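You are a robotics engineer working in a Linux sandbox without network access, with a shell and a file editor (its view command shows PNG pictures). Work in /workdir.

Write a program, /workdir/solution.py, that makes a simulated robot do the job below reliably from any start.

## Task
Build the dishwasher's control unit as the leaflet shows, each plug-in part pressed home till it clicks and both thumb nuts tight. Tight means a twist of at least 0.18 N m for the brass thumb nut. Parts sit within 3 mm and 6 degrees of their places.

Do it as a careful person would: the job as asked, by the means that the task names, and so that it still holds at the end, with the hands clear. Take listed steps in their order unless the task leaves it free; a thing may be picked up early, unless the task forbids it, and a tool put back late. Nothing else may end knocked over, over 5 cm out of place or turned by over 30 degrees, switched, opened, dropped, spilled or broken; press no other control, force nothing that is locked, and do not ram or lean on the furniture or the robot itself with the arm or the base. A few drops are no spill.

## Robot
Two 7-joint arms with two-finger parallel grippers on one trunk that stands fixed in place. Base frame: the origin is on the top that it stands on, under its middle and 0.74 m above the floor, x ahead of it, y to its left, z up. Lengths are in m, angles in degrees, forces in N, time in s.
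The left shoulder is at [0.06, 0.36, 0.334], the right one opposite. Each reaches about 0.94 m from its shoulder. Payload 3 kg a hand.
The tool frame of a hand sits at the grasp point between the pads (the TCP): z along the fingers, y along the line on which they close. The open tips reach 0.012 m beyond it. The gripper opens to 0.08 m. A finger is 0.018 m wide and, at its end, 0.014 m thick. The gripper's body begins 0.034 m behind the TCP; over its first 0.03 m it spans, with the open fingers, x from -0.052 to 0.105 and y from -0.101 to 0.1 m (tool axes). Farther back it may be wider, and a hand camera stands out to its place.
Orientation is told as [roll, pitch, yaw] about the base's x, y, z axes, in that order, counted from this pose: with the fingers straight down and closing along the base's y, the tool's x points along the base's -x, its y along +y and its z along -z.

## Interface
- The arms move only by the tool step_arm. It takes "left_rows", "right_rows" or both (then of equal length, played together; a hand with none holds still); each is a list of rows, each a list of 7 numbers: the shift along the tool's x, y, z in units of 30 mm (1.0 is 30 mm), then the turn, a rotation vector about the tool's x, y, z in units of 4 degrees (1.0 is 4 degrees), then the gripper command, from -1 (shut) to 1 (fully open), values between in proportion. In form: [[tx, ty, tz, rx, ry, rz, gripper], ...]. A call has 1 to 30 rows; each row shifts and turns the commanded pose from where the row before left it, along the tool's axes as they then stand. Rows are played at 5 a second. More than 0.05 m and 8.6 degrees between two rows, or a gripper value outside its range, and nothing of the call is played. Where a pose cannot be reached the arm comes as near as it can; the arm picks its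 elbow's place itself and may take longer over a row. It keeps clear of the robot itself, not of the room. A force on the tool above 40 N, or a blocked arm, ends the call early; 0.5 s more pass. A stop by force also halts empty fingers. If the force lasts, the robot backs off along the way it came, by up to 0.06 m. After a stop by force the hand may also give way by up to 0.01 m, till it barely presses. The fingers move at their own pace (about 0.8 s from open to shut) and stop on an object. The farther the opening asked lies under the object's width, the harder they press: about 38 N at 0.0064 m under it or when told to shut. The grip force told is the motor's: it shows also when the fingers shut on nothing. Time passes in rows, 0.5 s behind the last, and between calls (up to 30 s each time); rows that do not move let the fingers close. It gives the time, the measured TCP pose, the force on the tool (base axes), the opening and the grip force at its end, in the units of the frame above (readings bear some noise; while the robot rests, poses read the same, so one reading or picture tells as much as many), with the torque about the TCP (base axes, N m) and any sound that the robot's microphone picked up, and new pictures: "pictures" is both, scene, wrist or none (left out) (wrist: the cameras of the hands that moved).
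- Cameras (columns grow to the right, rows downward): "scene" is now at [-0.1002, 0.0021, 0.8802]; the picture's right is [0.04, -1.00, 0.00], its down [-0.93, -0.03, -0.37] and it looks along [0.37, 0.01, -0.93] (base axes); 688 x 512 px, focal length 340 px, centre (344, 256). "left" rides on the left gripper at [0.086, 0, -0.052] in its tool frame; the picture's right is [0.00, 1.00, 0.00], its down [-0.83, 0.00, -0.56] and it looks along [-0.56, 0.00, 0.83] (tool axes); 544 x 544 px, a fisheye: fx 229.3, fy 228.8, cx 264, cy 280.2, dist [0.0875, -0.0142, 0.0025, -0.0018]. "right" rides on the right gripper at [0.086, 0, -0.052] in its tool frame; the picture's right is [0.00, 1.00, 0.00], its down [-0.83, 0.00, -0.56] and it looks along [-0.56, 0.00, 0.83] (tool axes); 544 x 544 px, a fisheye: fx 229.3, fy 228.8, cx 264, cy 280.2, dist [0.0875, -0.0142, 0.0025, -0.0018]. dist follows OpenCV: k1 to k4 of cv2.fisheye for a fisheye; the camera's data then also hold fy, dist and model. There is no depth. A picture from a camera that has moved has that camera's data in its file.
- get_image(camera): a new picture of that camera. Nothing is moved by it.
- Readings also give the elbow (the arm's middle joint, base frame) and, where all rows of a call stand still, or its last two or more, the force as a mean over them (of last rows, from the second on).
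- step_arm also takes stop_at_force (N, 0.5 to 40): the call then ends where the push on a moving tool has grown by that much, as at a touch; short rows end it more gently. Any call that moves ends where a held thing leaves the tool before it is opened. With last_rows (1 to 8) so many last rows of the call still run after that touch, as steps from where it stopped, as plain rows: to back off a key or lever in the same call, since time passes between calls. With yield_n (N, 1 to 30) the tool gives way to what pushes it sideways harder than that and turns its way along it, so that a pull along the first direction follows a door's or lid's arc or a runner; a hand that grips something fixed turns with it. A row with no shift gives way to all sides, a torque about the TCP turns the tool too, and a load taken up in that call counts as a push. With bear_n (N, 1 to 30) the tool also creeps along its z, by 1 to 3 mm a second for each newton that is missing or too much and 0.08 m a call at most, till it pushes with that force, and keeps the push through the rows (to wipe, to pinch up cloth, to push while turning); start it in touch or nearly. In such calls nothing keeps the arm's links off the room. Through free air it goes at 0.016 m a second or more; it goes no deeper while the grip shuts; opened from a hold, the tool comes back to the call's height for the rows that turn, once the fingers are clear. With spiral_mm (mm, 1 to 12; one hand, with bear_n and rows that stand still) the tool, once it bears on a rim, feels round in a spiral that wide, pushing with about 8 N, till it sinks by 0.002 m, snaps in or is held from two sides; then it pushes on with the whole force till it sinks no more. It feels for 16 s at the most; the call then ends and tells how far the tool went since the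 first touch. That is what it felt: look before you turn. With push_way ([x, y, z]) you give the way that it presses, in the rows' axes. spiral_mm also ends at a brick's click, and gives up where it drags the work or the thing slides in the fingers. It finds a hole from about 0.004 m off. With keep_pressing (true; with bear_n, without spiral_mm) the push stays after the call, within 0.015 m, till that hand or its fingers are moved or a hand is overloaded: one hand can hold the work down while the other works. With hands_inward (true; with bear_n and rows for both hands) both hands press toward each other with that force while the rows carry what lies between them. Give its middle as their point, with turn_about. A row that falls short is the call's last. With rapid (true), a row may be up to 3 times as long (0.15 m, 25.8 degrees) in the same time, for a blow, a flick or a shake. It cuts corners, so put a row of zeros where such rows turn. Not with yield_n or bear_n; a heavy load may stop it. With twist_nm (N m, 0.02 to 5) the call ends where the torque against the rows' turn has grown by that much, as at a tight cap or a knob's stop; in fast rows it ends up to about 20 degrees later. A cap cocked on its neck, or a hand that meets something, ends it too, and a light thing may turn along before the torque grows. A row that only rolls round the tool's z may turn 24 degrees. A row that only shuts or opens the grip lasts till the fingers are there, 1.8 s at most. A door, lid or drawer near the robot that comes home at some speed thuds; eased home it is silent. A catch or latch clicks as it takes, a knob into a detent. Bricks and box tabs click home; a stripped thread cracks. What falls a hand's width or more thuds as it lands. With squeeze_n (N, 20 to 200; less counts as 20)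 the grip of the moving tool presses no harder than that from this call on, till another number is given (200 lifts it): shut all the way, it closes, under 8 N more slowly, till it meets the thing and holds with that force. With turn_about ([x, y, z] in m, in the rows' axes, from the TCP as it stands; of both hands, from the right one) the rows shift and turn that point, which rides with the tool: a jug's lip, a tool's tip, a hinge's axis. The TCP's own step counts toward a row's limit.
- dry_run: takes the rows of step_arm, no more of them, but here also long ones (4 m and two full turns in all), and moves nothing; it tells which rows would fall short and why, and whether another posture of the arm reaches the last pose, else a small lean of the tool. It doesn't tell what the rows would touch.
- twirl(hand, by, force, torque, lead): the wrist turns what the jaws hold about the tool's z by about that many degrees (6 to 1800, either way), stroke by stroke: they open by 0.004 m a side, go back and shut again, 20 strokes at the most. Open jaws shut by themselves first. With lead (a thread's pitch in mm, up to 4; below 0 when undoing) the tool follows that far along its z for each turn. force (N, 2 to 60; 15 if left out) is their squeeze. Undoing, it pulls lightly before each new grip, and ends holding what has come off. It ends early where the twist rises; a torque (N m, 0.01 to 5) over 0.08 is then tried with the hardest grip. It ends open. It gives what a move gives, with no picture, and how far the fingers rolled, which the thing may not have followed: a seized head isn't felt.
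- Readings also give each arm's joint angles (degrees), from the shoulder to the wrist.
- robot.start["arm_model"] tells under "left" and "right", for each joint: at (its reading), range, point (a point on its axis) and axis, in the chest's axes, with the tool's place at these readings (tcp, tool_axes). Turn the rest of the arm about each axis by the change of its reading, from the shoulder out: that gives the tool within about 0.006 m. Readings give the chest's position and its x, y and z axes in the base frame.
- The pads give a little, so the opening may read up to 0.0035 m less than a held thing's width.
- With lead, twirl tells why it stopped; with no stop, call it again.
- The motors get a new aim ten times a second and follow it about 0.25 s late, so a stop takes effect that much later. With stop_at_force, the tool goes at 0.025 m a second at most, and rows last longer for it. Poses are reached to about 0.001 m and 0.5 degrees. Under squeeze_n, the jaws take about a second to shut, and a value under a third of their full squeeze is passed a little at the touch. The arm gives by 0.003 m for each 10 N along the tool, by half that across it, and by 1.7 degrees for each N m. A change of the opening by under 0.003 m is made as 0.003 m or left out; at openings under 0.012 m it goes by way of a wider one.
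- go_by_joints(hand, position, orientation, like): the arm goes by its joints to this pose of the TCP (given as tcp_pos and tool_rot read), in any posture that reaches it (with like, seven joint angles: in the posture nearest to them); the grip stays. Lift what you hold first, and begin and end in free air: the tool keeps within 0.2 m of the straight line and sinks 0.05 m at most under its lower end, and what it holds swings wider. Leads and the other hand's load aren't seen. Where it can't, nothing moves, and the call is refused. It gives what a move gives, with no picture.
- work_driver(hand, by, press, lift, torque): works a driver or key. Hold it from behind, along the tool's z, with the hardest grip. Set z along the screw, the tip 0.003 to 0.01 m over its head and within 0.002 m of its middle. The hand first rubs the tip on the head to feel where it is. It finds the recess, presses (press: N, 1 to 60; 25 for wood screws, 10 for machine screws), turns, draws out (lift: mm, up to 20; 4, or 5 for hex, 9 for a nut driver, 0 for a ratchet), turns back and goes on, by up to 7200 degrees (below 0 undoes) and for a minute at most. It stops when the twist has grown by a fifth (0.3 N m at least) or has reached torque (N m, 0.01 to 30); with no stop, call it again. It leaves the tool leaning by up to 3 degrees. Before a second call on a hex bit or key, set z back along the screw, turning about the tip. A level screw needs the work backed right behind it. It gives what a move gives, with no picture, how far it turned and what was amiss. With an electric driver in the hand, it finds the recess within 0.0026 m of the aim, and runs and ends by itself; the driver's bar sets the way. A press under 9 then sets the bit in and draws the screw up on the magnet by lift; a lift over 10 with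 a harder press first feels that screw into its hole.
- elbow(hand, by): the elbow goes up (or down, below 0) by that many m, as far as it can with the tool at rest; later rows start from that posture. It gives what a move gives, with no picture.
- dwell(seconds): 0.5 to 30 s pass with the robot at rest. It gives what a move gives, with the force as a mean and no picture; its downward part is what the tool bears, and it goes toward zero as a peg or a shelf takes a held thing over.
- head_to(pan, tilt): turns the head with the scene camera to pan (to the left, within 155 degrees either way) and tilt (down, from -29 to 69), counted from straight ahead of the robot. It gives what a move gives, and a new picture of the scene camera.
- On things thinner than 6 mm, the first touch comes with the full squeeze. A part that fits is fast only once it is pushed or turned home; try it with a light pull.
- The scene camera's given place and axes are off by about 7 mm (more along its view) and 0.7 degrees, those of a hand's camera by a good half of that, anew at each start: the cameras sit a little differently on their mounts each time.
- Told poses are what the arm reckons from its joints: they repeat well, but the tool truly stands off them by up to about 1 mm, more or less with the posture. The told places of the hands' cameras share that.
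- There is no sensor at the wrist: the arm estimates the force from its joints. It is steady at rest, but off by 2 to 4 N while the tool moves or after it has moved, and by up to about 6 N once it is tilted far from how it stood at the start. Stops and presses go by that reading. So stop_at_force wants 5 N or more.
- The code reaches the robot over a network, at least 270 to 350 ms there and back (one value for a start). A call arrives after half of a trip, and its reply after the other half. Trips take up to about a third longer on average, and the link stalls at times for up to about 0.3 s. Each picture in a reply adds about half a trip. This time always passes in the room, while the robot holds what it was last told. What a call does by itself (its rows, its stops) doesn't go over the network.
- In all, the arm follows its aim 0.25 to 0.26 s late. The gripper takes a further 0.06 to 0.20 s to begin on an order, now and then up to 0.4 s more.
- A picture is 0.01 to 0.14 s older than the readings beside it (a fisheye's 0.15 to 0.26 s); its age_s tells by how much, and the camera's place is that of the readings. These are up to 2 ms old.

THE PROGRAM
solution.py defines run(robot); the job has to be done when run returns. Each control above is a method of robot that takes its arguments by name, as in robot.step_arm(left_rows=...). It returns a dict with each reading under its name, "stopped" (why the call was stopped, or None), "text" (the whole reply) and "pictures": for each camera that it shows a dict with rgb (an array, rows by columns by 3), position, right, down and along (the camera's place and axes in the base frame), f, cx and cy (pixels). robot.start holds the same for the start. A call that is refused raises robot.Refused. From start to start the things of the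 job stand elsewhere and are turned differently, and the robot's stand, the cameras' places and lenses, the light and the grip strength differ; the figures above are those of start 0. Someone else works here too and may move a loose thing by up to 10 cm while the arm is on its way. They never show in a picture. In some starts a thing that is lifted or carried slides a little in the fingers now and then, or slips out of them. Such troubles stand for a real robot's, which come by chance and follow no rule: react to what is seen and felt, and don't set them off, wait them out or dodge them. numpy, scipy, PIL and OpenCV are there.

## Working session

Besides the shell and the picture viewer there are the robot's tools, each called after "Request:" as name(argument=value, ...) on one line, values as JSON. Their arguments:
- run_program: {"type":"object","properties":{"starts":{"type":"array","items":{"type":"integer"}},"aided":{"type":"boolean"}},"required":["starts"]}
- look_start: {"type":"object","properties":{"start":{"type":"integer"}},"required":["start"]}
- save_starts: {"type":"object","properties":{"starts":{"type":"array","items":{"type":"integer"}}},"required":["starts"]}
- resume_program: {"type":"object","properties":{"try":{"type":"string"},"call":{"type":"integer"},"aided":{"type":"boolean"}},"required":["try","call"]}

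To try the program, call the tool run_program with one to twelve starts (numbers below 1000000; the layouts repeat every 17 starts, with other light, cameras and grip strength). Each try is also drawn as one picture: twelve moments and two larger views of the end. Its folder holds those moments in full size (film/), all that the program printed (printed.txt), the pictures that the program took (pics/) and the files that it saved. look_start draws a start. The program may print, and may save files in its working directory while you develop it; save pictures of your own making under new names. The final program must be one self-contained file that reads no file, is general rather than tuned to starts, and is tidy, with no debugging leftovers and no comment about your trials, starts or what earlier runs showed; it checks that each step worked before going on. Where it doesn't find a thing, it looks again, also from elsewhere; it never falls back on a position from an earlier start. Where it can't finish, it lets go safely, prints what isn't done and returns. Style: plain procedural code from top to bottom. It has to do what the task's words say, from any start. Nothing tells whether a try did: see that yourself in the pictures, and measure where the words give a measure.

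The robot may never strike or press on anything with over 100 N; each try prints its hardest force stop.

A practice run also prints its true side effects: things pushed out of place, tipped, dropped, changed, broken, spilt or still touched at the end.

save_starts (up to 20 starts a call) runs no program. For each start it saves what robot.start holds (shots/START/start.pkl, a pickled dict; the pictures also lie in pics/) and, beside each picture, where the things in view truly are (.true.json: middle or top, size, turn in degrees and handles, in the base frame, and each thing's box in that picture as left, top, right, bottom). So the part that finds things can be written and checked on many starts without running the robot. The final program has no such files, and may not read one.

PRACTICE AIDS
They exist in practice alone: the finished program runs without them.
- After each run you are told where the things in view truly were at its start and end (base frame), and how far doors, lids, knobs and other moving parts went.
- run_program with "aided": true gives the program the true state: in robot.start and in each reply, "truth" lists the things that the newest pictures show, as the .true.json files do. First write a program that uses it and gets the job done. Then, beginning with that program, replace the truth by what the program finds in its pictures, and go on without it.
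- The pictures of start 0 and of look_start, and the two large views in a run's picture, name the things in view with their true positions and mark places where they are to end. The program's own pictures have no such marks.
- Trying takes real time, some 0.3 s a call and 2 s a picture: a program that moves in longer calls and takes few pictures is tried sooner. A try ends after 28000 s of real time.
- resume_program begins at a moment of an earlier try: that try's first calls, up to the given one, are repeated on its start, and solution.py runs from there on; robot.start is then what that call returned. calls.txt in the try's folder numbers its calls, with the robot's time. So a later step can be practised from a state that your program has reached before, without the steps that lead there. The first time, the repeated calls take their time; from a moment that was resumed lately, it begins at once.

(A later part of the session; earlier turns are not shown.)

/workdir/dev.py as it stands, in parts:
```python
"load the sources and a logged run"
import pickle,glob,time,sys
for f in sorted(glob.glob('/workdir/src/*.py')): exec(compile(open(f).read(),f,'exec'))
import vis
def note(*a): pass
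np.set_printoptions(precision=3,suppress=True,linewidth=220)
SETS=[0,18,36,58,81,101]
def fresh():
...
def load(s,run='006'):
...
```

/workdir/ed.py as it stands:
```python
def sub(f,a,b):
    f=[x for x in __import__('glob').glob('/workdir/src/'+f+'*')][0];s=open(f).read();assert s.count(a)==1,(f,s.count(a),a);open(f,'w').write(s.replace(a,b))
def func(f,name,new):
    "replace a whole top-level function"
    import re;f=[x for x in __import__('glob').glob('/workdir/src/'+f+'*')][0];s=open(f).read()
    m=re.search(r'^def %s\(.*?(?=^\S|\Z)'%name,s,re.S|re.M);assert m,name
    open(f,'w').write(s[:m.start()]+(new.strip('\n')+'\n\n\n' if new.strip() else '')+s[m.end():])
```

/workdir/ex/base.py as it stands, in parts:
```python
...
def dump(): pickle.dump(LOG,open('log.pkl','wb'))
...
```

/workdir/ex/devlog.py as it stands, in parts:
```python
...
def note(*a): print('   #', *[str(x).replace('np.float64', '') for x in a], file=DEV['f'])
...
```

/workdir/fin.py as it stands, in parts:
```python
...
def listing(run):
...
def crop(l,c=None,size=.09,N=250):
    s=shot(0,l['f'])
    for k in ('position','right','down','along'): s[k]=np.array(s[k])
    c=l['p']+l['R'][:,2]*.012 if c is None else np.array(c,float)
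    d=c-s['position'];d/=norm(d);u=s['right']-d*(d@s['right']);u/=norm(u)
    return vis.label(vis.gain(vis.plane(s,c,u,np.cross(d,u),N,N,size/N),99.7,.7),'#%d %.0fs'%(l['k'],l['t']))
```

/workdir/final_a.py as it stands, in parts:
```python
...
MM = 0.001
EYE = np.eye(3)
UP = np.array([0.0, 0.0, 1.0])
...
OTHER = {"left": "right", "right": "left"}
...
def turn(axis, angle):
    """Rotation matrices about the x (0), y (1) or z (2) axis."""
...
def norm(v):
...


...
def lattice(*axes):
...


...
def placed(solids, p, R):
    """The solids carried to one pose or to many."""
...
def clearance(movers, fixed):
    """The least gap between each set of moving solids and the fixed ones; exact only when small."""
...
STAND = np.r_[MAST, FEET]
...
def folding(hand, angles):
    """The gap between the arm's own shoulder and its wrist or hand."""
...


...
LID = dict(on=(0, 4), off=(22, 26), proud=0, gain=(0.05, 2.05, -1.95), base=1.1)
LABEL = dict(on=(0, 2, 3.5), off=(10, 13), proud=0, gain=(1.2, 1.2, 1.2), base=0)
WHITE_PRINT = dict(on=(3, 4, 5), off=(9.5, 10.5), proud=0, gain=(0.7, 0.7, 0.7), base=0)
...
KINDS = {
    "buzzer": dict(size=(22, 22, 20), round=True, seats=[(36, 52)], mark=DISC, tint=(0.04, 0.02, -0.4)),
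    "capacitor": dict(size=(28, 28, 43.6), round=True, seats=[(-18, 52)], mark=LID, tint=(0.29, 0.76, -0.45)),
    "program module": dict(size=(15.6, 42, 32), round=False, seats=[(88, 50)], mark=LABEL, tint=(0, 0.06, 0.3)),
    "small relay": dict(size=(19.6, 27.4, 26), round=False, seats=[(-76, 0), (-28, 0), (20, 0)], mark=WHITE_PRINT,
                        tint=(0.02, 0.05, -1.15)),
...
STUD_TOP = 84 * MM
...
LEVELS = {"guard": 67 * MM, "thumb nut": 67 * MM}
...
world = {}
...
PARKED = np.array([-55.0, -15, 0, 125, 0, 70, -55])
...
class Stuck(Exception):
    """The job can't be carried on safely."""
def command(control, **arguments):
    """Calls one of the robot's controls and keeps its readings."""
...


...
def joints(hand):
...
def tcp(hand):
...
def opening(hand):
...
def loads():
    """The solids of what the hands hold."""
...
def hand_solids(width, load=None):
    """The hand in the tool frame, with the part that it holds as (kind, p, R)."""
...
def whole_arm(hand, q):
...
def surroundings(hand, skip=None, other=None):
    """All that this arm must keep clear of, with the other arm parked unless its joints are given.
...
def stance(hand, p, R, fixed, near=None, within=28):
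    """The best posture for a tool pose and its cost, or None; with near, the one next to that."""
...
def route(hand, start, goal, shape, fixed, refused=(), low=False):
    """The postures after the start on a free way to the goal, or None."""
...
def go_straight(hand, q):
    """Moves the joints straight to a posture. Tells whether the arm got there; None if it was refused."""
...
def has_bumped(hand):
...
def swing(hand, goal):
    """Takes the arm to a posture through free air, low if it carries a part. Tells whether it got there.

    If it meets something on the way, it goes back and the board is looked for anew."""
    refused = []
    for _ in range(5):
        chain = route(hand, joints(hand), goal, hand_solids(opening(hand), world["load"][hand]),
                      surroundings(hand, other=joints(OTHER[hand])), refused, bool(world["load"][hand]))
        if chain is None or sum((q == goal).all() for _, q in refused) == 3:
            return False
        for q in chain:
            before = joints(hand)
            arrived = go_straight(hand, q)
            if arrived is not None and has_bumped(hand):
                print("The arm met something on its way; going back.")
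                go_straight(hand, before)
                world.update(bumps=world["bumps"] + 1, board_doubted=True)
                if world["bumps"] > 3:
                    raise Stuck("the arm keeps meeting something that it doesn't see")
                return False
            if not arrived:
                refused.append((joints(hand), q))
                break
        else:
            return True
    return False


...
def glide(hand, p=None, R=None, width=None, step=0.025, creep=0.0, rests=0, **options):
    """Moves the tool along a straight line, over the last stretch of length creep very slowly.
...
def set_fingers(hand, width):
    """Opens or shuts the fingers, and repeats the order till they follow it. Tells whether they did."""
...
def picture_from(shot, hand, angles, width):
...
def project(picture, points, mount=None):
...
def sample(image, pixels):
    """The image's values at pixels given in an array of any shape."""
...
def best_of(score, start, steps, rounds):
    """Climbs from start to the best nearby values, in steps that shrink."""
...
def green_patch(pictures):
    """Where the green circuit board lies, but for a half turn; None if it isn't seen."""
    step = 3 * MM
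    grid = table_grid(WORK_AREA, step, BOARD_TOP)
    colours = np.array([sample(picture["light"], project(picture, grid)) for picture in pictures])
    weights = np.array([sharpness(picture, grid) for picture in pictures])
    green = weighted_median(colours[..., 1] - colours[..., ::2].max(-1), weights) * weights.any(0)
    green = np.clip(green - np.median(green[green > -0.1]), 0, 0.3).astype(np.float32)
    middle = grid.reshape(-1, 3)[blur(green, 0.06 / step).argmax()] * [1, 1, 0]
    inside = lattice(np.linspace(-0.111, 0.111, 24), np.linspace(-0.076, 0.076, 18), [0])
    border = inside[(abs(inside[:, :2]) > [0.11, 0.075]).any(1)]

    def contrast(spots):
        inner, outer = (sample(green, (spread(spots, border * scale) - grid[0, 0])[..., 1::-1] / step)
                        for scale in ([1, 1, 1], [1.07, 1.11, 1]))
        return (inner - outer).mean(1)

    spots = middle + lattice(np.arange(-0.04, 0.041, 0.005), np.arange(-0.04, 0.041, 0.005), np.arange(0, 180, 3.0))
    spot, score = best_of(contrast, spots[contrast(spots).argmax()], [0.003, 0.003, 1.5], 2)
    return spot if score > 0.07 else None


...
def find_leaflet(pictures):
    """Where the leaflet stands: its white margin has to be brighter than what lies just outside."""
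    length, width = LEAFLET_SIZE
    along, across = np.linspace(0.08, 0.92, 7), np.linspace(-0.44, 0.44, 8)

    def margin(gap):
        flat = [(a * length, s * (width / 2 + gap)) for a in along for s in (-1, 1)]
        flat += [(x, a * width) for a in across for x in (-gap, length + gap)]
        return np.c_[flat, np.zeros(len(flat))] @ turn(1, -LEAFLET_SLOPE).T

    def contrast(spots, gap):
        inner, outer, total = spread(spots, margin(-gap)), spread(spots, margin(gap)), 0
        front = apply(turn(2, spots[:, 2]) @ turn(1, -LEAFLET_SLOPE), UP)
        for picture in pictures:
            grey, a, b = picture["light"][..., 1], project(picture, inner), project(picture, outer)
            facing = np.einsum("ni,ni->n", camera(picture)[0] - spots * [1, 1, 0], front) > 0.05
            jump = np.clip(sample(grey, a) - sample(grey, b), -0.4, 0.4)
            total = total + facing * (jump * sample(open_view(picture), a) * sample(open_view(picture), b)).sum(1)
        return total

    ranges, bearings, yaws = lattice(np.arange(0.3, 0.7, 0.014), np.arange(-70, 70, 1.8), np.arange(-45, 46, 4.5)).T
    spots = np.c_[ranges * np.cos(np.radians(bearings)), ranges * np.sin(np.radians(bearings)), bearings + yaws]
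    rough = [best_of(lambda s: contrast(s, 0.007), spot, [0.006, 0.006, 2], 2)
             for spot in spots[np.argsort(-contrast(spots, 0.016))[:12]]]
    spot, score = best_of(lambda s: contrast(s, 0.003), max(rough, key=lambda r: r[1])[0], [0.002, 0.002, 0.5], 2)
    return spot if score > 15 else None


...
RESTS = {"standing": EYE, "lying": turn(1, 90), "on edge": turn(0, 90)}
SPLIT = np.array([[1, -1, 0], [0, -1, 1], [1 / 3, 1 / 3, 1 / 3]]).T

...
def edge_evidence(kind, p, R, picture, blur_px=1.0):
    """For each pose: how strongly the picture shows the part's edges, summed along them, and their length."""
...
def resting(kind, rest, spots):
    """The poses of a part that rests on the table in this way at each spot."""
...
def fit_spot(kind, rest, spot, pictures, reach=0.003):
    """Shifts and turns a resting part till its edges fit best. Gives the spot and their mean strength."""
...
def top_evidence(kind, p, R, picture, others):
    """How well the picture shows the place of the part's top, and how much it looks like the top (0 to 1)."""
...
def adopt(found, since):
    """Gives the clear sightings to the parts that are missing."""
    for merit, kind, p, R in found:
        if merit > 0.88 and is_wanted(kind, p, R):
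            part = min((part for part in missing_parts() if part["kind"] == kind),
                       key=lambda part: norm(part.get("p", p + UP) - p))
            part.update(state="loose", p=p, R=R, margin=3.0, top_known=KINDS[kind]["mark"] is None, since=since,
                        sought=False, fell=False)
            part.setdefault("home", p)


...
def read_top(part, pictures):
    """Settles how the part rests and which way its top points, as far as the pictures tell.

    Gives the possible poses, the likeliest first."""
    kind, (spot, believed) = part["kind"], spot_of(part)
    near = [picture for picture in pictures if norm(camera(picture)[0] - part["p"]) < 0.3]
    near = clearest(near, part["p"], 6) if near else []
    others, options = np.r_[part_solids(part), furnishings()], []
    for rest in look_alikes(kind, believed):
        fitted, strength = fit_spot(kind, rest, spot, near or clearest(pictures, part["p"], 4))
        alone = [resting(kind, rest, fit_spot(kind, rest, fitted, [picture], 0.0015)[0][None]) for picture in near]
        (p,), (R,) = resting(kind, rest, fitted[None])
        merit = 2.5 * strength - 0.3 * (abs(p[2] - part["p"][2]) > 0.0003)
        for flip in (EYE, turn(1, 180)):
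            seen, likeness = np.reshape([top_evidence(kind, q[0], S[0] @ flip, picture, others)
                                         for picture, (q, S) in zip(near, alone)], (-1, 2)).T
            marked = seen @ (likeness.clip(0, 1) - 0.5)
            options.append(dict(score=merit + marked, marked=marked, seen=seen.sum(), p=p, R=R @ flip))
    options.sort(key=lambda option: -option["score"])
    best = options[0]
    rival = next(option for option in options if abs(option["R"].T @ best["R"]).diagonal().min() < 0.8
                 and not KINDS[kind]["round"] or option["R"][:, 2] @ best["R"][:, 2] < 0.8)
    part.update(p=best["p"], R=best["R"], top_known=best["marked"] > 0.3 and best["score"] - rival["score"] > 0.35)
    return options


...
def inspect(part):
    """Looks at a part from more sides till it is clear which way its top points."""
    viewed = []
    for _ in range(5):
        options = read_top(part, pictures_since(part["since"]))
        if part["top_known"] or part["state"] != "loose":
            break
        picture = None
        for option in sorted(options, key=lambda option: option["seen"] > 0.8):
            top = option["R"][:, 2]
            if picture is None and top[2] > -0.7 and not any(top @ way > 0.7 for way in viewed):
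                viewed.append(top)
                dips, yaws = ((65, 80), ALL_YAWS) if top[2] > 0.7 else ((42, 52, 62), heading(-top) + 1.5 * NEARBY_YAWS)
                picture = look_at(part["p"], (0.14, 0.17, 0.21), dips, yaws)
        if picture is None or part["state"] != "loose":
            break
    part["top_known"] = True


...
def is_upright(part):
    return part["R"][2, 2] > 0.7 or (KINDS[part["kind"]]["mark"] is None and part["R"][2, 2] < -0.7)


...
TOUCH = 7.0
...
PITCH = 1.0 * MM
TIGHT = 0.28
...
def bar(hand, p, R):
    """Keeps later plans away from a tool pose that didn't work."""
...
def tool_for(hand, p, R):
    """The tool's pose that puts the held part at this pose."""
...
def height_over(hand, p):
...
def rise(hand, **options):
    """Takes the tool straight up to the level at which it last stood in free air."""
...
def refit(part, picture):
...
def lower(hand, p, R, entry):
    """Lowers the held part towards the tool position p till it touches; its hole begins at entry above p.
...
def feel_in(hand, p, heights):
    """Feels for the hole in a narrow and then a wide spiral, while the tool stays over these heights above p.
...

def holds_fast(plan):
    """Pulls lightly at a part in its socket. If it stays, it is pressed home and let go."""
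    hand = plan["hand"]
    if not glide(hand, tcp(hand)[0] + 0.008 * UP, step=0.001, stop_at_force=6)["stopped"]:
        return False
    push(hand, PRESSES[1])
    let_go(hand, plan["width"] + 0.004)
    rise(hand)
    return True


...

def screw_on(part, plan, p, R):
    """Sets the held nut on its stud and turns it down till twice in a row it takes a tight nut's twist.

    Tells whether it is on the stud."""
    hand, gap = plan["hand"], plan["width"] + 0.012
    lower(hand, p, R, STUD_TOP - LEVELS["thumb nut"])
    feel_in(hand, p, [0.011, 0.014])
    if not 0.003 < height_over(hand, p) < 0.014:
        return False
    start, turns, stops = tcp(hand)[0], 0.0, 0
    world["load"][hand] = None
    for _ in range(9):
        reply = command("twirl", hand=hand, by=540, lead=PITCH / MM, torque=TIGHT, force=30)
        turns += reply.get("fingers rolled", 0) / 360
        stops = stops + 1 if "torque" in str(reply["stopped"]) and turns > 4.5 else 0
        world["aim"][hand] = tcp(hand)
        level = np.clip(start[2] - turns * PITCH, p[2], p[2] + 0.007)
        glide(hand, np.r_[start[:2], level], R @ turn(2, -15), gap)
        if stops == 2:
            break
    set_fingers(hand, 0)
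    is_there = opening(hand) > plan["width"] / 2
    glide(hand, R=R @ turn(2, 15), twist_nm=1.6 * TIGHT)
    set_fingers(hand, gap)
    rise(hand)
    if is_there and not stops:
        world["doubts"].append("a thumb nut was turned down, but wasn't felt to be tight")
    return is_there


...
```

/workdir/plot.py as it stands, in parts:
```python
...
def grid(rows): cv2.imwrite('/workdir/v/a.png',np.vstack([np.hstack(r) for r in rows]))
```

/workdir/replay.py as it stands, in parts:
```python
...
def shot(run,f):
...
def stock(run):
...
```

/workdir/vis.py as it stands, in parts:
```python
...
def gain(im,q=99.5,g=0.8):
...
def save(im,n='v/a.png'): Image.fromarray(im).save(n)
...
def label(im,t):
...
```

```bash
cd /workdir; python3 - <<'EOF'
import pickle,numpy as np,vis,cv2
D=sum((pickle.load(open(f'/workdir/marks{i}.pkl','rb')) for i in (0,1)),[])
np.set_printoptions(precision=2,suppress=True,linewidth=200)
for k in dict.fromkeys(d['kind'] for d in D):
    v=[d['like'] for d in D if d['kind']==k and d['top'] and d['up'] and d['seen']>.6 and d['state']=='loose']
    if v: print(k.ljust(15),str(len(v)).rjust(4),np.percentile(v,[0,3,10,25,50,75,90,97,100]))
ims=[]
def im(d): return vis.label(cv2.resize(vis.gain(np.exp(d['patch'].astype(float))-7,100,.8),None,fx=1.4,fy=1.4),'%s %.2f'%(d['run'][-2:],d['like']))
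for k,f in (('program module',lambda d:d['top'] and d['up']),('program module',lambda d:d['top'] and not d['up']),('program module',lambda d:not d['top']),('capacitor',lambda d:d['top'] and d['up']),('capacitor',lambda d:not d['up']),('buzzer',lambda d:d['top']),('heater relay',lambda d:d['top']),('red fuse',lambda d:d['top'] and d['up']),('yellow fuse',lambda d:d['top'] and d['up']),('small relay',lambda d:d['top'] and d['up'])):
    S=sorted([d for d in D if d['kind']==k and f(d) and d['state']=='loose' and d['seen']>.4],key=lambda d:d['like'])[:8]
    ims+=[im(d) for d in S]+[0*im(S[0])]*(8-len(S))
vis.save(vis.grid(ims,8))
EOF
```

```text
buzzer            47 [0.52 1.   1.19 1.34 1.62 1.84 2.13 2.25 2.32]
capacitor         22 [1.02 1.03 1.05 1.14 1.24 1.26 1.32 1.34 1.34]
program module    19 [0.47 0.54 0.67 1.02 1.08 1.34 1.41 1.48 1.51]
small relay       61 [0.25 1.05 1.68 2.35 2.81 3.17 3.57 3.91 4.17]
heater relay      34 [0.71 0.78 1.12 1.67 1.87 2.1  2.21 2.4  2.45]
yellow fuse       19 [0.66 0.91 1.31 1.58 2.23 2.73 2.87 3.01 3.17]
red fuse          17 [1.   1.01 1.14 1.28 1.49 1.65 1.79 1.9  1.9 ]
blue jumper       18 [2.12 2.16 2.25 2.31 2.54 2.76 2.93 2.94 2.95]
white jumper      17 [0.95 1.03 1.21 1.46 1.59 1.88 2.15 2.33 2.49]
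```

View /workdir/v/a.png

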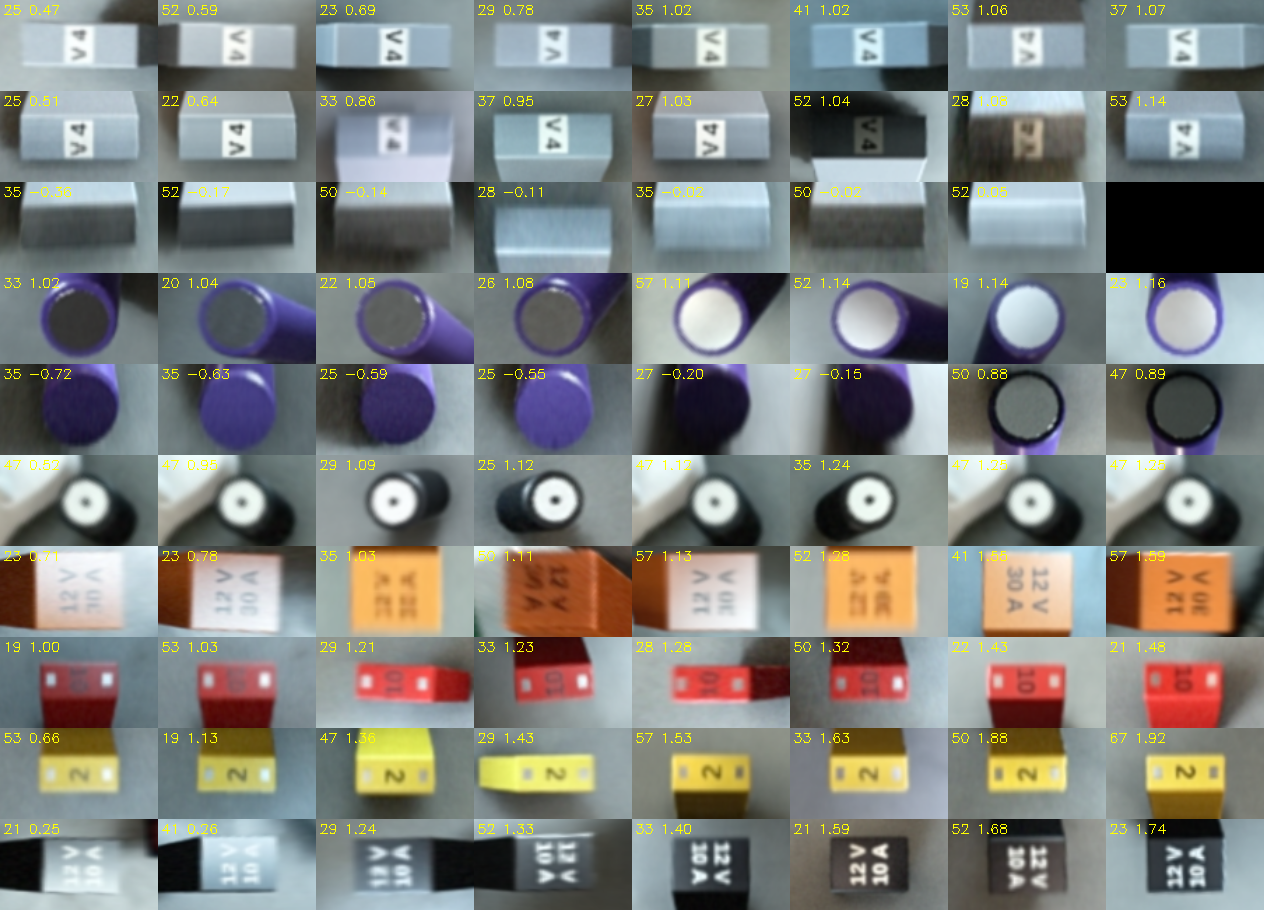

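```bash
cd /workdir; export OMP_NUM_THREADS=1; python3 - <<'EOF'
exec(open('/workdir/fin.py').read())
D=sum((pickle.load(open(f'/workdir/marks{i}.pkl','rb')) for i in (0,1)),[])
np.set_printoptions(precision=2,suppress=True,linewidth=200)
G=lattice(np.arange(-16,16.1,.5),np.arange(-28,28.1,.5),[0])*MM
L=listing('022_start46');fresh();extra=[]
for k in (40,41,42,45,46):
    l=L[k];pic=picture_from(shot(0,l['f']),'right',dict(left=PARKED,right=l['q']),.06)
    s,st=fit_spot('program module',EYE,np.array([.1,.15,0]),[pic],.009);(p,),(R,)=resting('program module',EYE,s[None])
    extra.append(dict(patch=sample(pic['light'],project(pic,p+(G+[0,0,.016])@R.T)).reshape(65,113,3)))
    print(st,top_evidence('program module',p,R,pic,STAND))
def like(d,mark,half=7.8):
    rows=np.linspace(-.4,.4,5)*half;P=d['patch'].astype(np.float32)
    def at(ys): return np.array([sample(P,(lattice(rows,np.array(ys)+sh)+[16,28])[:,::-1]*2).mean(0)@mark['gain'] for sh in(-1,0,1)])
    return (at(np.r_[mark['on'],np.negative(mark['on'])])-np.maximum(at(mark['off']),at(np.negative(mark['off'])))).max()
M=[d for d in D if d['kind']=='program module' and d['seen']>.4]
for m in (LABEL,dict(on=(4,),off=(9,12),gain=(1.2,)*3),dict(on=(3.6,4.2),off=(0,1.5,8,11),gain=(1.2,)*3),dict(on=(3.8,),off=(0,8),gain=(1.2,)*3),dict(on=(3.8,),off=(0,8),gain=(3,1,0)),dict(on=(3.5,4),off=(0,8,11),gain=(3,1,0))):
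    print(m['on'],m['off'],m['gain'])
    for nm,S in (('46',extra),('loose',[d for d in M if d['top'] and d['state']=='loose']),('fitted',[d for d in M if d['top'] and d['state']=='fitted'][::4]),('bottom',[d for d in M if not d['top']])):
        print('   ',nm.ljust(7),np.percentile([like(d,m) for d in S],[0,5,10,25,50,75,100]))
EOF
```

```text
1.076222035006814 (np.float64(1.0), np.float64(-0.5043565750122063))
0.8988786594955649 (np.float64(1.0), np.float64(-0.6106018066406236))
1.466852850261978 (np.float64(1.0), np.float64(-0.7592113494873054))
1.4773728859630921 (np.float64(1.0), np.float64(-0.5706167221069336))
0.9015726017608379 (np.float64(1.0), np.float64(-0.6370479583740227))
(0, 2, 3.5) (10, 13) (1.2, 1.2, 1.2)
    46      [-0.76 -0.73 -0.71 -0.64 -0.61 -0.57 -0.51]
    loose   [0.46 0.6  0.72 1.05 1.26 1.54 2.32]
    fitted  [-1.33  0.28  0.39  0.56  0.85  1.02  1.57]
    bottom  [-0.37 -0.31 -0.25 -0.16 -0.11 -0.02  0.05]
(4,) (9, 12) (1.2, 1.2, 1.2)
    46      [-0.69 -0.66 -0.64 -0.56 -0.55 -0.53 -0.48]
    loose   [0.92 1.2  1.38 1.55 1.88 2.25 3.31]
    fitted  [-0.79  0.22  0.5   1.03  1.16  1.57  2.15]
    bottom  [-0.23 -0.21 -0.18 -0.12 -0.07 -0.02  0.04]
(3.6, 4.2) (0, 1.5, 8, 11) (1.2, 1.2, 1.2)
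    46      [-0.34 -0.33 -0.32 -0.29 -0.26 -0.25 -0.22]
    loose   [0.81 0.93 1.09 1.23 1.47 1.77 2.35]
    fitted  [-0.9   0.05  0.25  0.86  1.    1.26  1.69]
    bottom  [-0.15 -0.12 -0.1  -0.06 -0.05 -0.02  0.  ]
(3.8,) (0, 8) (1.2, 1.2, 1.2)
    46      [-0.27 -0.26 -0.25 -0.22 -0.2  -0.2  -0.13]
    loose   [0.9  1.05 1.19 1.3  1.57 1.86 2.35]
    fitted  [-1.28  0.05  0.33  0.93  1.07  1.36  1.87]
    bottom  [-0.09 -0.08 -0.07 -0.05 -0.03 -0.01  0.03]
(3.8,) (0, 8) (3, 1, 0)
    46      [-0.27 -0.26 -0.26 -0.24 -0.22 -0.21 -0.13]
    loose   [1.09 1.26 1.47 1.54 1.88 2.17 2.76]
    fitted  [-1.46  0.04  0.37  1.12  1.3   1.63  2.16]
    bottom  [-0.09 -0.08 -0.07 -0.05 -0.03 -0.    0.02]
(3.5, 4) (0, 8, 11) (3, 1, 0)
    46      [-0.44 -0.43 -0.42 -0.38 -0.35 -0.34 -0.29]
    loose   [1.14 1.36 1.57 1.71 2.04 2.41 3.08]
    fitted  [-0.97  0.16  0.49  1.17  1.35  1.76  2.27]
    bottom  [-0.16 -0.16 -0.16 -0.11 -0.04 -0.02  0.  ]
```

```bash
cd /workdir; export OMP_NUM_THREADS=1; cat >> fin.py <<'EOF'
def stocked(run):
    import os;f=f'/workdir/runs/{run}/stock.pkl'
    if not os.path.exists(f):
        stock(run);pickle.dump({k:v for k,v in world.items() if k not in('robot','pictures','bare_board')},open(f,'wb'))
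    world.clear();world.update(pickle.load(open(f,'rb')),pictures=[])
def picture(l,w=.06):
    p=picture_from(shot(0,l['f']),l['hand'],{l['hand']:l['q'],OTHER[l['hand']]:PARKED},w);p['number']=l['k'];return p
EOF
(python3 -c "
exec(open('/workdir/fin.py').read())
stocked('022_start43');stocked('022_start32')" &
python3 - <<'EOF'
exec(open('/workdir/fin.py').read())
stocked('022_start46');print(world['mount'])
G=lattice(np.arange(-16,16.1,.25),np.arange(-28,28.1,.25),[0])*MM
L=listing('022_start46');ims=[]
for k in (40,41,42,45,46,47):
    pic=picture(L[k])
    s,st=fit_spot('program module',EYE,np.array([.1,.15,0]),[pic],.006);(p,),(R,)=resting('program module',EYE,s[None])
    ims.append(rgb(sample(pic['light'],project(pic,p+(G+[0,0,.016])@R.T)).reshape(129,225,3)))
    print(s,st,top_evidence('program module',p,R,pic,STAND))
part=[p for p in world['parts'] if p['kind']=='program module'][0]
part.update(p=np.array([.1,.15,.016]),R=EYE)
for o in read_top(part,[picture(L[k]) for k in (40,41)]): print(round(o['score'],2),round(o['marked'],2),o['p'],o['R'][:,2])
vis.save(vis.grid(ims,3))
EOF
wait)
```

```text
{'left': array([-1.805,  0.016, -1.569, -0.549,  0.296, -0.165]), 'right': array([-1.798,  4.865,  3.671,  0.172, -0.328,  0.096])}
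[0.106 0.154 0.5  ] 1.0515556342916221 (np.float64(1.0), np.float64(-0.6198915481567404))
[0.105 0.149 0.   ] 0.9144685770824125 (np.float64(1.0), np.float64(-0.6387628555297873))
[ 0.106  0.146 -0.5  ] 1.4188591642951751 (np.float64(1.0), np.float64(-0.788065338134766))
[ 0.106  0.148 -0.5  ] 1.4605694394446973 (np.float64(1.0), np.float64(-0.6181709289550792))
[0.105 0.148 0.   ] 0.8843793759629512 (np.float64(1.0), np.float64(-0.6991321563720696))
[ 0.106  0.146 -0.5  ] 1.4440929333994048 (np.float64(1.0), np.float64(-0.6811929702758786))
1.65 0.0 [0.103 0.153 0.016] [-0.  0. -1.]
1.52 0.0 [0.103 0.148 0.016] [ 0.  0. -1.]
0.65 -1.0 [0.103 0.153 0.016] [0. 0. 1.]
0.52 -1.0 [0.103 0.148 0.016] [0. 0. 1.]
```

View /workdir/v/a.png

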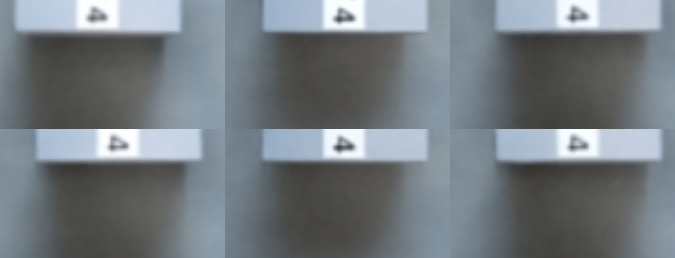

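```bash
cd /workdir; export OMP_NUM_THREADS=1; python3 - <<'EOF'
exec(open('/workdir/fin.py').read())
stocked('022_start46')
G=lattice(np.arange(-22,22.1,.25),np.arange(-28,28.1,.25),[0])*MM
L=listing('022_start46');ims=[]
for k in (41,46,51):
    s=shot(0,L[k]['f']);print('aimed at',np.array(s['position'])+.14*np.array(s['along']))
part=[p for p in world['parts'] if p['kind']=='program module'][0]
for k in (40,41,42):
    pic=picture(L[k])
    xs=np.arange(.084,.112,.001);sp=np.c_[xs,0*xs+.1505,0*xs];a,b=edge_evidence('program module',*resting('program module',EYE,sp),pic);print((a/(b+5)).round(1))
    p=np.array([.091,.1505,.016])
    ims.append(rgb(sample(pic['light'],project(pic,p+(G+[0,0,.016]))).reshape(177,225,3)))
for x in (.092,.096,.1):
  for ks in ((40,),(40,41)):
    part.update(p=np.array([x,.15,.016]),R=EYE,margin=2.);refit(part,picture(L[40]));print(x,ks,part['p'])
    for o in read_top(part,[picture(L[k]) for k in ks])[:3]: print('   ',round(o['score'],2),round(o['marked'],2),o['p'],o['R'][:,2])
vis.save(vis.grid(ims,3))
EOF
```

```text
aimed at [0.09  0.15  0.016]
aimed at [0.089 0.15  0.016]
aimed at [0.089 0.15  0.016]
[0.4 0.4 0.5 0.6 0.8 1.8 2.  1.4 0.6 0.6 0.5 0.7 0.6 0.4 0.4 0.4 0.5 0.4 0.3 0.3 0.5 1.  1.  0.8 0.4 0.3 0.4 0.4]
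[0.4 0.4 0.5 0.9 0.9 1.6 1.3 0.6 0.5 0.5 0.5 0.4 0.3 0.3 0.3 0.2 0.3 0.3 0.3 0.2 0.6 0.8 0.5 0.3 0.4 0.4 0.4 0.6]
[0.4 0.5 0.5 0.6 0.5 1.7 1.9 1.3 0.7 0.6 0.6 0.6 0.4 0.4 0.4 0.3 0.3 0.4 0.2 0.3 0.6 1.3 1.4 0.9 0.4 0.4 0.4 0.4]
0.092 (40,) [0.09  0.15  0.016]
    5.15 0.0 [0.09  0.15  0.016] [ 0.  0. -1.]
    4.87 -0.28 [0.09  0.15  0.016] [0. 0. 1.]
    1.53 0.5 [0.087 0.152 0.016] [0. 0. 1.]
0.092 (40, 41) [0.09  0.15  0.016]
    4.5 0.0 [0.09  0.15  0.016] [ 0.  0. -1.]
    4.02 -0.48 [0.09  0.15  0.016] [0. 0. 1.]
    2.49 1.0 [0.085 0.153 0.016] [0. 0. 1.]
0.096 (40,) [0.09  0.15  0.016]
    5.15 0.0 [0.09  0.15  0.016] [ 0.  0. -1.]
    4.88 -0.27 [0.09  0.15  0.016] [0. 0. 1.]
    2.24 0.5 [0.087 0.155 0.016] [0. 0. 1.]
0.096 (40, 41) [0.09  0.15  0.016]
    4.51 0.0 [0.09  0.151 0.016] [ 0.  0. -1.]
    4.05 -0.46 [0.09  0.151 0.016] [0. 0. 1.]
    2.05 0.95 [0.092 0.152 0.016] [0. 0. 1.]
0.1 (40,) [0.103 0.15  0.016]
    2.66 0.0 [0.106 0.151 0.016] [ 0.  0. -1.]
    2.16 -0.5 [0.106 0.151 0.016] [0. 0. 1.]
    1.72 0.0 [0.104 0.147 0.016] [-0.  0. -1.]
0.1 (40, 41) [0.103 0.15  0.016]
    2.4 0.0 [0.105 0.149 0.016] [ 0. -0. -1.]
    1.72 0.0 [0.104 0.148 0.016] [-0.  0. -1.]
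    1.4 -1.0 [0.105 0.149 0.016] [0. 0. 1.]
```

View /workdir/v/a.png

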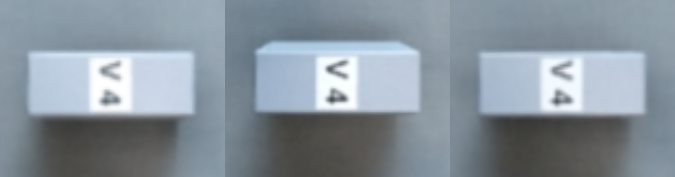

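```bash
cd /workdir; export OMP_NUM_THREADS=1; python3 - <<'EOF'
exec(open('/workdir/fin.py').read())
stocked('022_start46');L=listing('022_start46');K=KINDS['program module']
P=[]
for k in (40,41,42,45,46,47):
    pic=picture(L[k]);s,st=fit_spot('program module',EYE,np.array([.09,.15,0]),[pic],.003);(p,),(R,)=resting('program module',EYE,s[None]);P.append((p,R,pic))
for m in (LABEL,dict(on=(4,),off=(9,12),gain=(1.2,)*3),dict(on=(3.8,),off=(0,8),gain=(1.2,)*3),dict(on=(3.8,),off=(0,8),gain=(3,1,0)),dict(on=(3.5,4),off=(0,8,11),gain=(3,1,0))):
    K['mark']=dict(LABEL,**m);print(m,np.array([top_evidence('program module',p,R,pic,STAND)[1] for p,R,pic in P]))
# nut profiles
stocked('022_start32');L=listing('022_start32');ims=[]
G=lattice(np.arange(-20,20.1,.2),np.arange(-20,20.1,.2),[0])*MM
for k,c in ((193,(.315,-.187)),(357,(.436,-.291)),(197,(.376,-.255)),(194,(.376,-.255)),(195,(.376,-.255)),(196,(.376,-.255))):
    pic=picture(L[k]);s,st=fit_spot('thumb nut',EYE,np.array([*c,0]),[pic],.006);print(k,s,st)
    for z in (.0126,.008): ims.append(vis.label(rgb(sample(pic['light'],project(pic,s*[1,1,0]+G+[0,0,z])).reshape(201,201,3)),'%d z%.0f'%(k,z*1000)))
vis.save(vis.grid(ims,6))
EOF
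```

```text
{'on': (0, 2, 3.5), 'off': (10, 13), 'proud': 0, 'gain': (1.2, 1.2, 1.2), 'base': 0} [0.227 0.314 0.337 0.272 0.388 0.323]
{'on': (4,), 'off': (9, 12), 'gain': (1.2, 1.2, 1.2)} [0.704 0.864 0.837 0.729 0.924 0.836]
{'on': (3.8,), 'off': (0, 8), 'gain': (1.2, 1.2, 1.2)} [0.792 0.894 0.903 0.769 0.976 0.85 ]
{'on': (3.8,), 'off': (0, 8), 'gain': (3, 1, 0)} [0.998 1.102 1.071 0.958 1.16  1.017]
{'on': (3.5, 4), 'off': (0, 8, 11), 'gain': (3, 1, 0)} [0.992 1.101 1.028 0.963 1.103 0.997]
193 [ 0.315 -0.187  0.   ] 1.814321537037194
357 [ 0.436 -0.291  0.   ] 1.6628059677274702
197 [ 0.376 -0.257  0.   ] 1.6077638668836927
194 [ 0.377 -0.255  0.   ] 1.7599204768181904
195 [ 0.376 -0.255  0.   ] 1.771675025806902
196 [ 0.376 -0.256  0.   ] 1.8529790027983326
```

View /workdir/v/a.png

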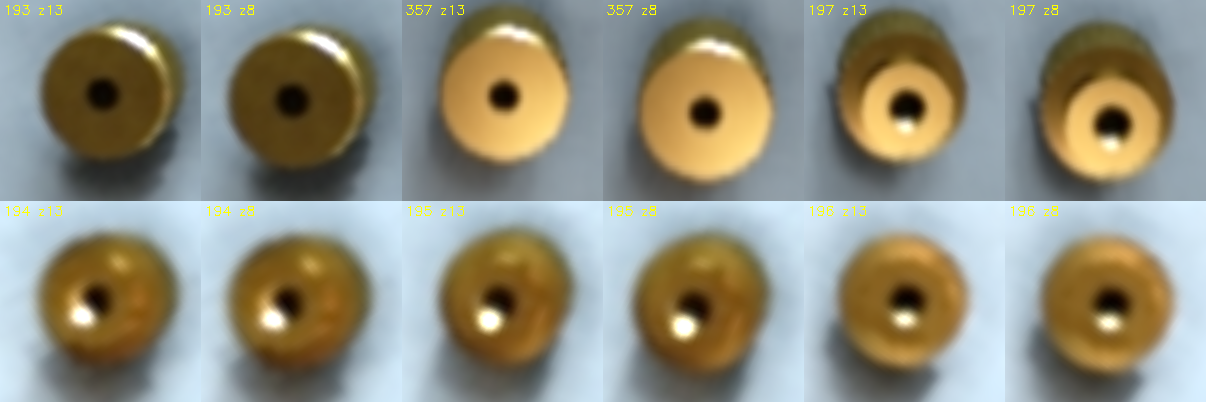

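```bash
cd /workdir; grep -h REFUSED runs/01[4-9]*/log.txt runs/02[01]*/log.txt | sed -E 's/^[0-9]+ //; s/ [-0-9,]+ -> .*//; s/ (left|right) / /' | sort | uniq -c | sort -rn | head; grep -c REFUSED runs/019*/log.txt; grep -h REFUSED runs/019*/log.txt | sed -E 's/REFUSED.* ([-0-9,]+ -> )/\1/' | head -30
```

```text
   1372 go_by_joints REFUSED it found no way there; nothing moved
runs/019_start22/log.txt:11
runs/019_start25/log.txt:3
runs/019_start27/log.txt:1
runs/019_start28/log.txt:1
runs/019_start57/log.txt:25
runs/019_start67/log.txt:16
176 go_by_joints left 2,1,-11,164,103,26,-152 -> -22,39,2,95,32,95,28
177 go_by_joints left 2,1,-11,164,103,26,-152 -> -17,21,2,111,36,95,32
317 go_by_joints left -2,10,16,150,-13,56,-184 -> -15,7,-7,146,32,78,16
355 go_by_joints right 130,41,-82,156,15,30,93 -> 41,2,-39,113,30,113,32
444 go_by_joints right 88,50,-28,87,-17,27,70 -> 91,62,-40,83,-66,6,-64
559 go_by_joints right 83,16,-8,130,-143,7,-174 -> 51,16,-10,109,-60,37,-84
560 go_by_joints right 83,16,-8,130,-143,7,-174 -> 39,8,1,116,-59,42,-77
561 go_by_joints right 83,16,-8,130,-143,7,-174 -> 39,23,1,126,-59,42,-77
563 go_by_joints right 61,-4,11,146,-119,4,-201 -> 39,-7,1,106,-59,42,-77
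564 go_by_joints right 61,-4,11,146,-119,4,-201 -> 28,-17,11,114,-47,41,-90
565 go_by_joints right 61,-4,11,146,-119,4,-201 -> 108,33,-31,117,-143,-3,-190
170 go_by_joints left 17,-2,13,167,141,20,-162 -> 12,10,2,145,37,77,18
171 go_by_joints left 17,-2,13,167,141,20,-162 -> 4,4,5,129,18,72,16
216 go_by_joints right 45,43,24,100,23,51,-121 -> 37,41,26,86,30,88,52
419 go_by_joints right 11,4,-6,160,101,29,-152 -> -22,15,6,135,34,78,22
332 go_by_joints left -0,16,11,140,24,54,-158 -> 47,-19,11,160,-24,88,-22
421 go_by_joints right 150,27,-96,154,-126,-10,-141 -> 53,19,-6,130,-16,86,-16
422 go_by_joints right 150,27,-96,154,-126,-10,-141 -> 97,15,-42,124,-67,39,-69
423 go_by_joints right 150,27,-96,154,-126,-10,-141 -> 97,0,-42,114,-67,39,-69
424 go_by_joints right 150,27,-96,154,-126,-10,-141 -> 47,27,9,116,-6,93,0
425 go_by_joints right 150,27,-96,154,-126,-10,-141 -> 41,18,15,114,-6,103,0
458 go_by_joints right 153,26,-97,154,-127,-9,-138 -> 53,16,-3,133,-15,86,-14
459 go_by_joints right 153,26,-97,154,-127,-9,-138 -> 99,14,-42,126,-67,39,-67
460 go_by_joints right 153,26,-97,154,-127,-9,-138 -> 99,-1,-42,116,-67,39,-67
461 go_by_joints right 153,26,-97,154,-127,-9,-138 -> 44,11,7,116,-4,81,4
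462 go_by_joints right 153,26,-97,154,-127,-9,-138 -> 44,32,14,93,-7,86,4
495 go_by_joints right 148,23,-94,153,-137,-7,-131 -> 42,29,12,112,-9,94,0
496 go_by_joints right 148,23,-94,153,-137,-7,-131 -> 97,14,-42,122,-73,41,-66
497 go_by_joints right 148,23,-94,153,-137,-7,-131 -> 97,-1,-42,112,-73,41,-66
498 go_by_joints right 148,23,-94,153,-137,-7,-131 -> 45,12,5,113,-5,82,0
```

```bash
cd /workdir; export OMP_NUM_THREADS=1
cat > fix4.py <<'EOF'
from ed import *
# memory
sub('55','''    rough = [best_of(lambda s: contrast(s, 0.007), spot, [0.006, 0.006, 2], 2)
             for spot in spots[np.argsort(-contrast(spots, 0.016))[:12]]]
''','''    scores = np.concatenate([contrast(batch, 0.016) for batch in np.array_split(spots, 40)])
    rough = [best_of(lambda s: contrast(s, 0.007), spot, [0.006, 0.006, 2], 2)
             for spot in spots[np.argsort(-scores)[:12]]]
''')
sub('55','''    spot, score = best_of(contrast, spots[contrast(spots).argmax()], [0.003, 0.003, 1.5], 2)
''','''    scores = np.concatenate([contrast(batch) for batch in np.array_split(spots, 20)])
    spot, score = best_of(contrast, spots[scores.argmax()], [0.003, 0.003, 1.5], 2)
''')
# label, evidence, trust
sub('30','LABEL = dict(on=(0, 2, 3.5), off=(10, 13), proud=0, gain=(1.2, 1.2, 1.2), base=0)','LABEL = dict(on=(3.5, 4), off=(0, 8, 11), proud=0, gain=(3, 1, 0), base=0)')
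sub('60','''            marked = seen @ (likeness.clip(0, 1) - 0.5)
            options.append(dict(score=merit + marked, marked=marked, seen=seen.sum(), p=p, R=R @ flip))
''','''            marked = seen @ np.interp(likeness, [0.05, 0.3, 0.6, 1], [-0.5, 0, 0.1, 0.5])
            trust = part["trust"] * ((R @ flip)[:, 2] @ believed[:, 2] > 0.8)
            options.append(dict(score=merit + marked + trust, marked=marked, seen=seen.sum(), p=p, R=R @ flip))
''')
sub('60','''    """Settles how the part rests and which way its top points, as far as the pictures tell.

    Gives the possible poses, the likeliest first."""''','''    """Settles how the part rests and which way its top points, as far as the pictures tell.

    Its trust speaks for the top that was seen before it was moved. Gives the possible poses, the likeliest first."""''')
sub('65','''    part["top_known"] = True
''','''    part.update(top_known=True, trust=np.clip(options[0]["marked"], 0, 0.6))
''')
sub('60','''    """Gives the clear sightings to the parts that are missing."""''','''    """Gives the clear sightings to the parts that are missing; one that didn't fall is still the same way up."""''')
sub('60','''            part.update(state="loose", p=p, R=R, margin=3.0, top_known=KINDS[kind]["mark"] is None, since=since,
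                        sought=False, fell=False)
''','''            if "R" in part and not part["fell"] and R[:, 2] @ part["R"][:, 2] < -0.7:
                R = R @ OVER
            part.update(state="loose", p=p, R=R, margin=3.0, top_known=KINDS[kind]["mark"] is None, trust=0,
                        since=since, sought=False, fell=False)
''')
sub('60','for flip in (EYE, turn(1, 180)):','for flip in (EYE, OVER):')
sub('60','SPLIT = np.array','OVER = turn(1, 180)\nSPLIT = np.array')
sub('70','''(KINDS[part["kind"]]["mark"] is None and part["R"][2, 2] < -0.7)''','''(part["kind"] == "spacer" and part["R"][2, 2] < -0.7)''')
func('80','screw_on','''
def screw_on(part, plan, p, R):
    """Sets the held nut on its stud and turns it down till twice in a row it takes a tight nut's twist.

    Tells whether it is on the stud. One that slides right down, or never gets tight, is upside down."""
    hand, gap = plan["hand"], plan["width"] + 0.012
    kind, offset, tilt = world["load"][hand]
    lower(hand, p, R, STUD_TOP - LEVELS[kind])
    feel_in(hand, p, [0.011, 0.014])
    if height_over(hand, p) > 0.014:
        return False
    if height_over(hand, p) > 0.003:
        world["load"][hand] = None
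        is_tight = turn_down(hand, p, R, gap)
        set_fingers(hand, 0)
        is_there = opening(hand) > plan["width"] / 2
        if is_tight or not is_there or resists_pull(hand):
            glide(hand, R=R @ turn(2, 15), twist_nm=1.6 * TIGHT)
            set_fingers(hand, gap)
            rise(hand)
            if is_there and not is_tight:
                world["doubts"].append("a thumb nut was turned down, but wasn't felt to be tight")
            return is_there
    print("The thumb nut doesn't take the thread; it will be turned over.")
    world["load"][hand], part["R"] = (kind, offset, tilt @ OVER), part["R"] @ OVER
    return False
''')
sub('80','def screw_on(part, plan, p, R):','''def turn_down(hand, p, R, gap):
    """Turns a nut down to the tool position p, till twice in a row it takes a tight nut's twist.

    Tells whether it did. The fingers end open by gap round the nut."""
    start, turns, stops = tcp(hand)[0], 0.0, 0
    for _ in range(9):
        reply = command("twirl", hand=hand, by=540, lead=PITCH / MM, torque=TIGHT, force=30)
        turns += reply.get("fingers rolled", 0) / 360
        stops = stops + 1 if "torque" in str(reply["stopped"]) and turns > 4.5 else 0
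        note("twirl", round(turns, 1), stops, (tcp(hand)[0] - p) / MM)
        world["aim"][hand] = tcp(hand)
        level = np.clip(start[2] - turns * PITCH, p[2], p[2] + 0.007)
        glide(hand, np.r_[start[:2], level], R @ turn(2, -15), gap)
        if stops == 2:
            break
    return stops > 0


def screw_on(part, plan, p, R):''')
sub('80','''    """Sets the held nut on its stud and turns it down till twice in a row it takes a tight nut's twist.

    Tells whether it is on the stud. One that slides right down, or never gets tight, is upside down."""''','''    """Sets the held nut on its stud and turns it tight. Tells whether it is on the stud.

    A nut that slides right down the stud, or comes off again after the turning, is upside down."""''')
sub('80','''def holds_fast(plan):''','''def resists_pull(hand):
    """Pulls lightly at what the fingers hold. Tells whether it stays."""
    return bool(glide(hand, tcp(hand)[0] + 0.008 * UP, step=0.001, stop_at_force=6)["stopped"])


def holds_fast(plan):''')
sub('80','''    if not glide(hand, tcp(hand)[0] + 0.008 * UP, step=0.001, stop_at_force=6)["stopped"]:
        return False
''','''    if not resists_pull(hand):
        return False
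''')
sub('80','''        if not arrived:
            bar(hand, *tool_for(hand, *plan["goal"]))
''','''        if not arrived:
            bar(hand, *plan["grasp"])
            bar(hand, *tool_for(hand, *plan["goal"]))
''')
func('40','swing','''
def back_out(hand):
    """Takes the tool a short way along a straight line, to where the arm has more room. Tells whether it could."""
    (p, R), fixed = tcp(hand), surroundings(hand, other=joints(OTHER[hand]))
    shape, options = hand_solids(opening(hand), world["load"][hand]), []
    for way in lattice([-1, 0, 1], [-1, 0, 1], [0.3, 1]):
        line = p + np.linspace(0, 0.1, 9)[:, None] * way / norm(way)
        gaps = clearance(placed(shape, line, R), fixed[1:])
        found = stance(hand, line[4], R, fixed, joints(hand), 40)
        found = found and stance(hand, line[8], R, fixed, found[0], 40)
        if found and gaps.min() > min(gaps[0] - 0.001, 0.012):
            room = min(clearance(whole_arm(hand, found[0])[9:], STAND), folding(hand, found[0]), 0.12)
            options.append((found[1] - 60 * room, len(options), line[8]))
    if options:
        glide(hand, min(options)[2], stop_at_force=TOUCH)
        world["in_air"][hand] = world["aim"][hand]
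    return bool(options)


def swing(hand, goal):
    """Takes the arm to a posture through free air, low if it carries a part. Tells whether it got there.

    Where the controller finds no way on, the tool first backs out. If the arm meets something,
    it goes back and the board is looked for anew."""
    refused, escapes = [], 0
    for _ in range(7):
        if sum((q == goal).all() for _, q in refused) == 3 + escapes:
            return False
        refusals = sum(abs(q - joints(hand)).max() < 4 for q, _ in refused)
        chain = refusals < 2 and route(hand, joints(hand), goal, hand_solids(opening(hand), world["load"][hand]),
                                       surroundings(hand, other=joints(OTHER[hand])), refused, bool(world["load"][hand]))
        if not chain:
            if not refusals or escapes == 2 or not back_out(hand):
                return False
            escapes += 1
            continue
        for q in chain:
            before = joints(hand)
            arrived = go_straight(hand, q)
            if arrived is not None and has_bumped(hand):
                print("The arm met something on its way; going back.")
                go_straight(hand, before)
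                world.update(bumps=world["bumps"] + 1, board_doubted=True)
                if world["bumps"] > 3:
                    raise Stuck("the arm keeps meeting something that it doesn't see")
                return False
            if not arrived:
                refused.append((joints(hand), q))
                break
        else:
            return True
    return False
''')
EOF
python3 fix4.py && python3 replay.py 022_start30
cat > t40.py <<'EOF'
"how often did a third try from the same posture succeed after two refusals?"
import glob,json,numpy as np,collections
C=collections.Counter()
for f in glob.glob('/workdir/runs/0[12][049]*/swings.txt')+glob.glob('/workdir/runs/017*/swings.txt')+glob.glob('/workdir/runs/021*/swings.txt'):
    n=0;last=None
    for l in open(f):
        c,h,ok,q0,like,q1,*_=json.loads(l)
        if last is not None and (h!=last[0] or abs(np.array(q0)-last[1]).max()>4): n=0
        if n: C[(min(n,6),ok)]+=1
        n=0 if ok else n+1;last=(h,np.array(q0))
print(sorted(C.items()))
EOF
python3 t40.py
```

```text
start 100
find_leaflet 7.1s peak MB 307
green_patch 3.5s peak MB 358
calibrate 7.2s peak MB 386
find_leaflet 7.2s peak MB 386
sightings 20.6s peak MB 420
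True [  0.283  -0.045 268.523] []
[((1, 0), 228), ((1, 1), 686), ((2, 0), 96), ((2, 1), 132), ((3, 0), 57), ((3, 1), 39), ((4, 0), 32), ((4, 1), 24), ((5, 0), 7), ((5, 1), 25), ((6, 0), 23), ((6, 1), 7)]
```

```bash
cd /workdir; export OMP_NUM_THREADS=1
grep -n '"light"\|open_view' src/*.py | cut -c1-170
```

```text
src/50_pictures.py:46:def open_view(picture):
src/50_pictures.py:49:        height, width = picture["light"].shape[:2]
src/50_pictures.py:65:    return sample(open_view(picture), project(picture, points)) > 0.5
src/55_board.py:33:    colours = np.array([sample(picture["light"], project(picture, grid)) for picture in pictures])
src/55_board.py:60:    flat = sample(picture["light"], project(picture, places))[..., 0]
src/55_board.py:142:            grey, a, b = picture["light"][..., 1], project(picture, inner), project(picture, outer)
src/55_board.py:145:            total = total + facing * (jump * sample(open_view(picture), a) * sample(open_view(picture), b)).sum(1)
src/60_parts.py:46:    jump = sum(sample(picture["light"], centre + t * along + across)
src/60_parts.py:47:               - sample(picture["light"], centre + t * along - across) for t in (-0.5, 0.5)) / 2
src/60_parts.py:48:    weight = shown[:, keep] * length * sample(open_view(picture), centre)
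src/60_parts.py:60:    body, table = (sample(picture["light"], project(picture, points)) for points in (inside, ring))
src/60_parts.py:68:        flat = sample(picture["light"], project(picture, grid))
src/60_parts.py:155:    on, left, right = (sample(picture["light"], project(picture, points + shifts)).mean(1) @ mark["gain"]
src/62_astray.py:14:        views.append(blur(sample(picture["light"], project(picture, places)), 1.0) @ SPLIT.astype(np.float32))
```

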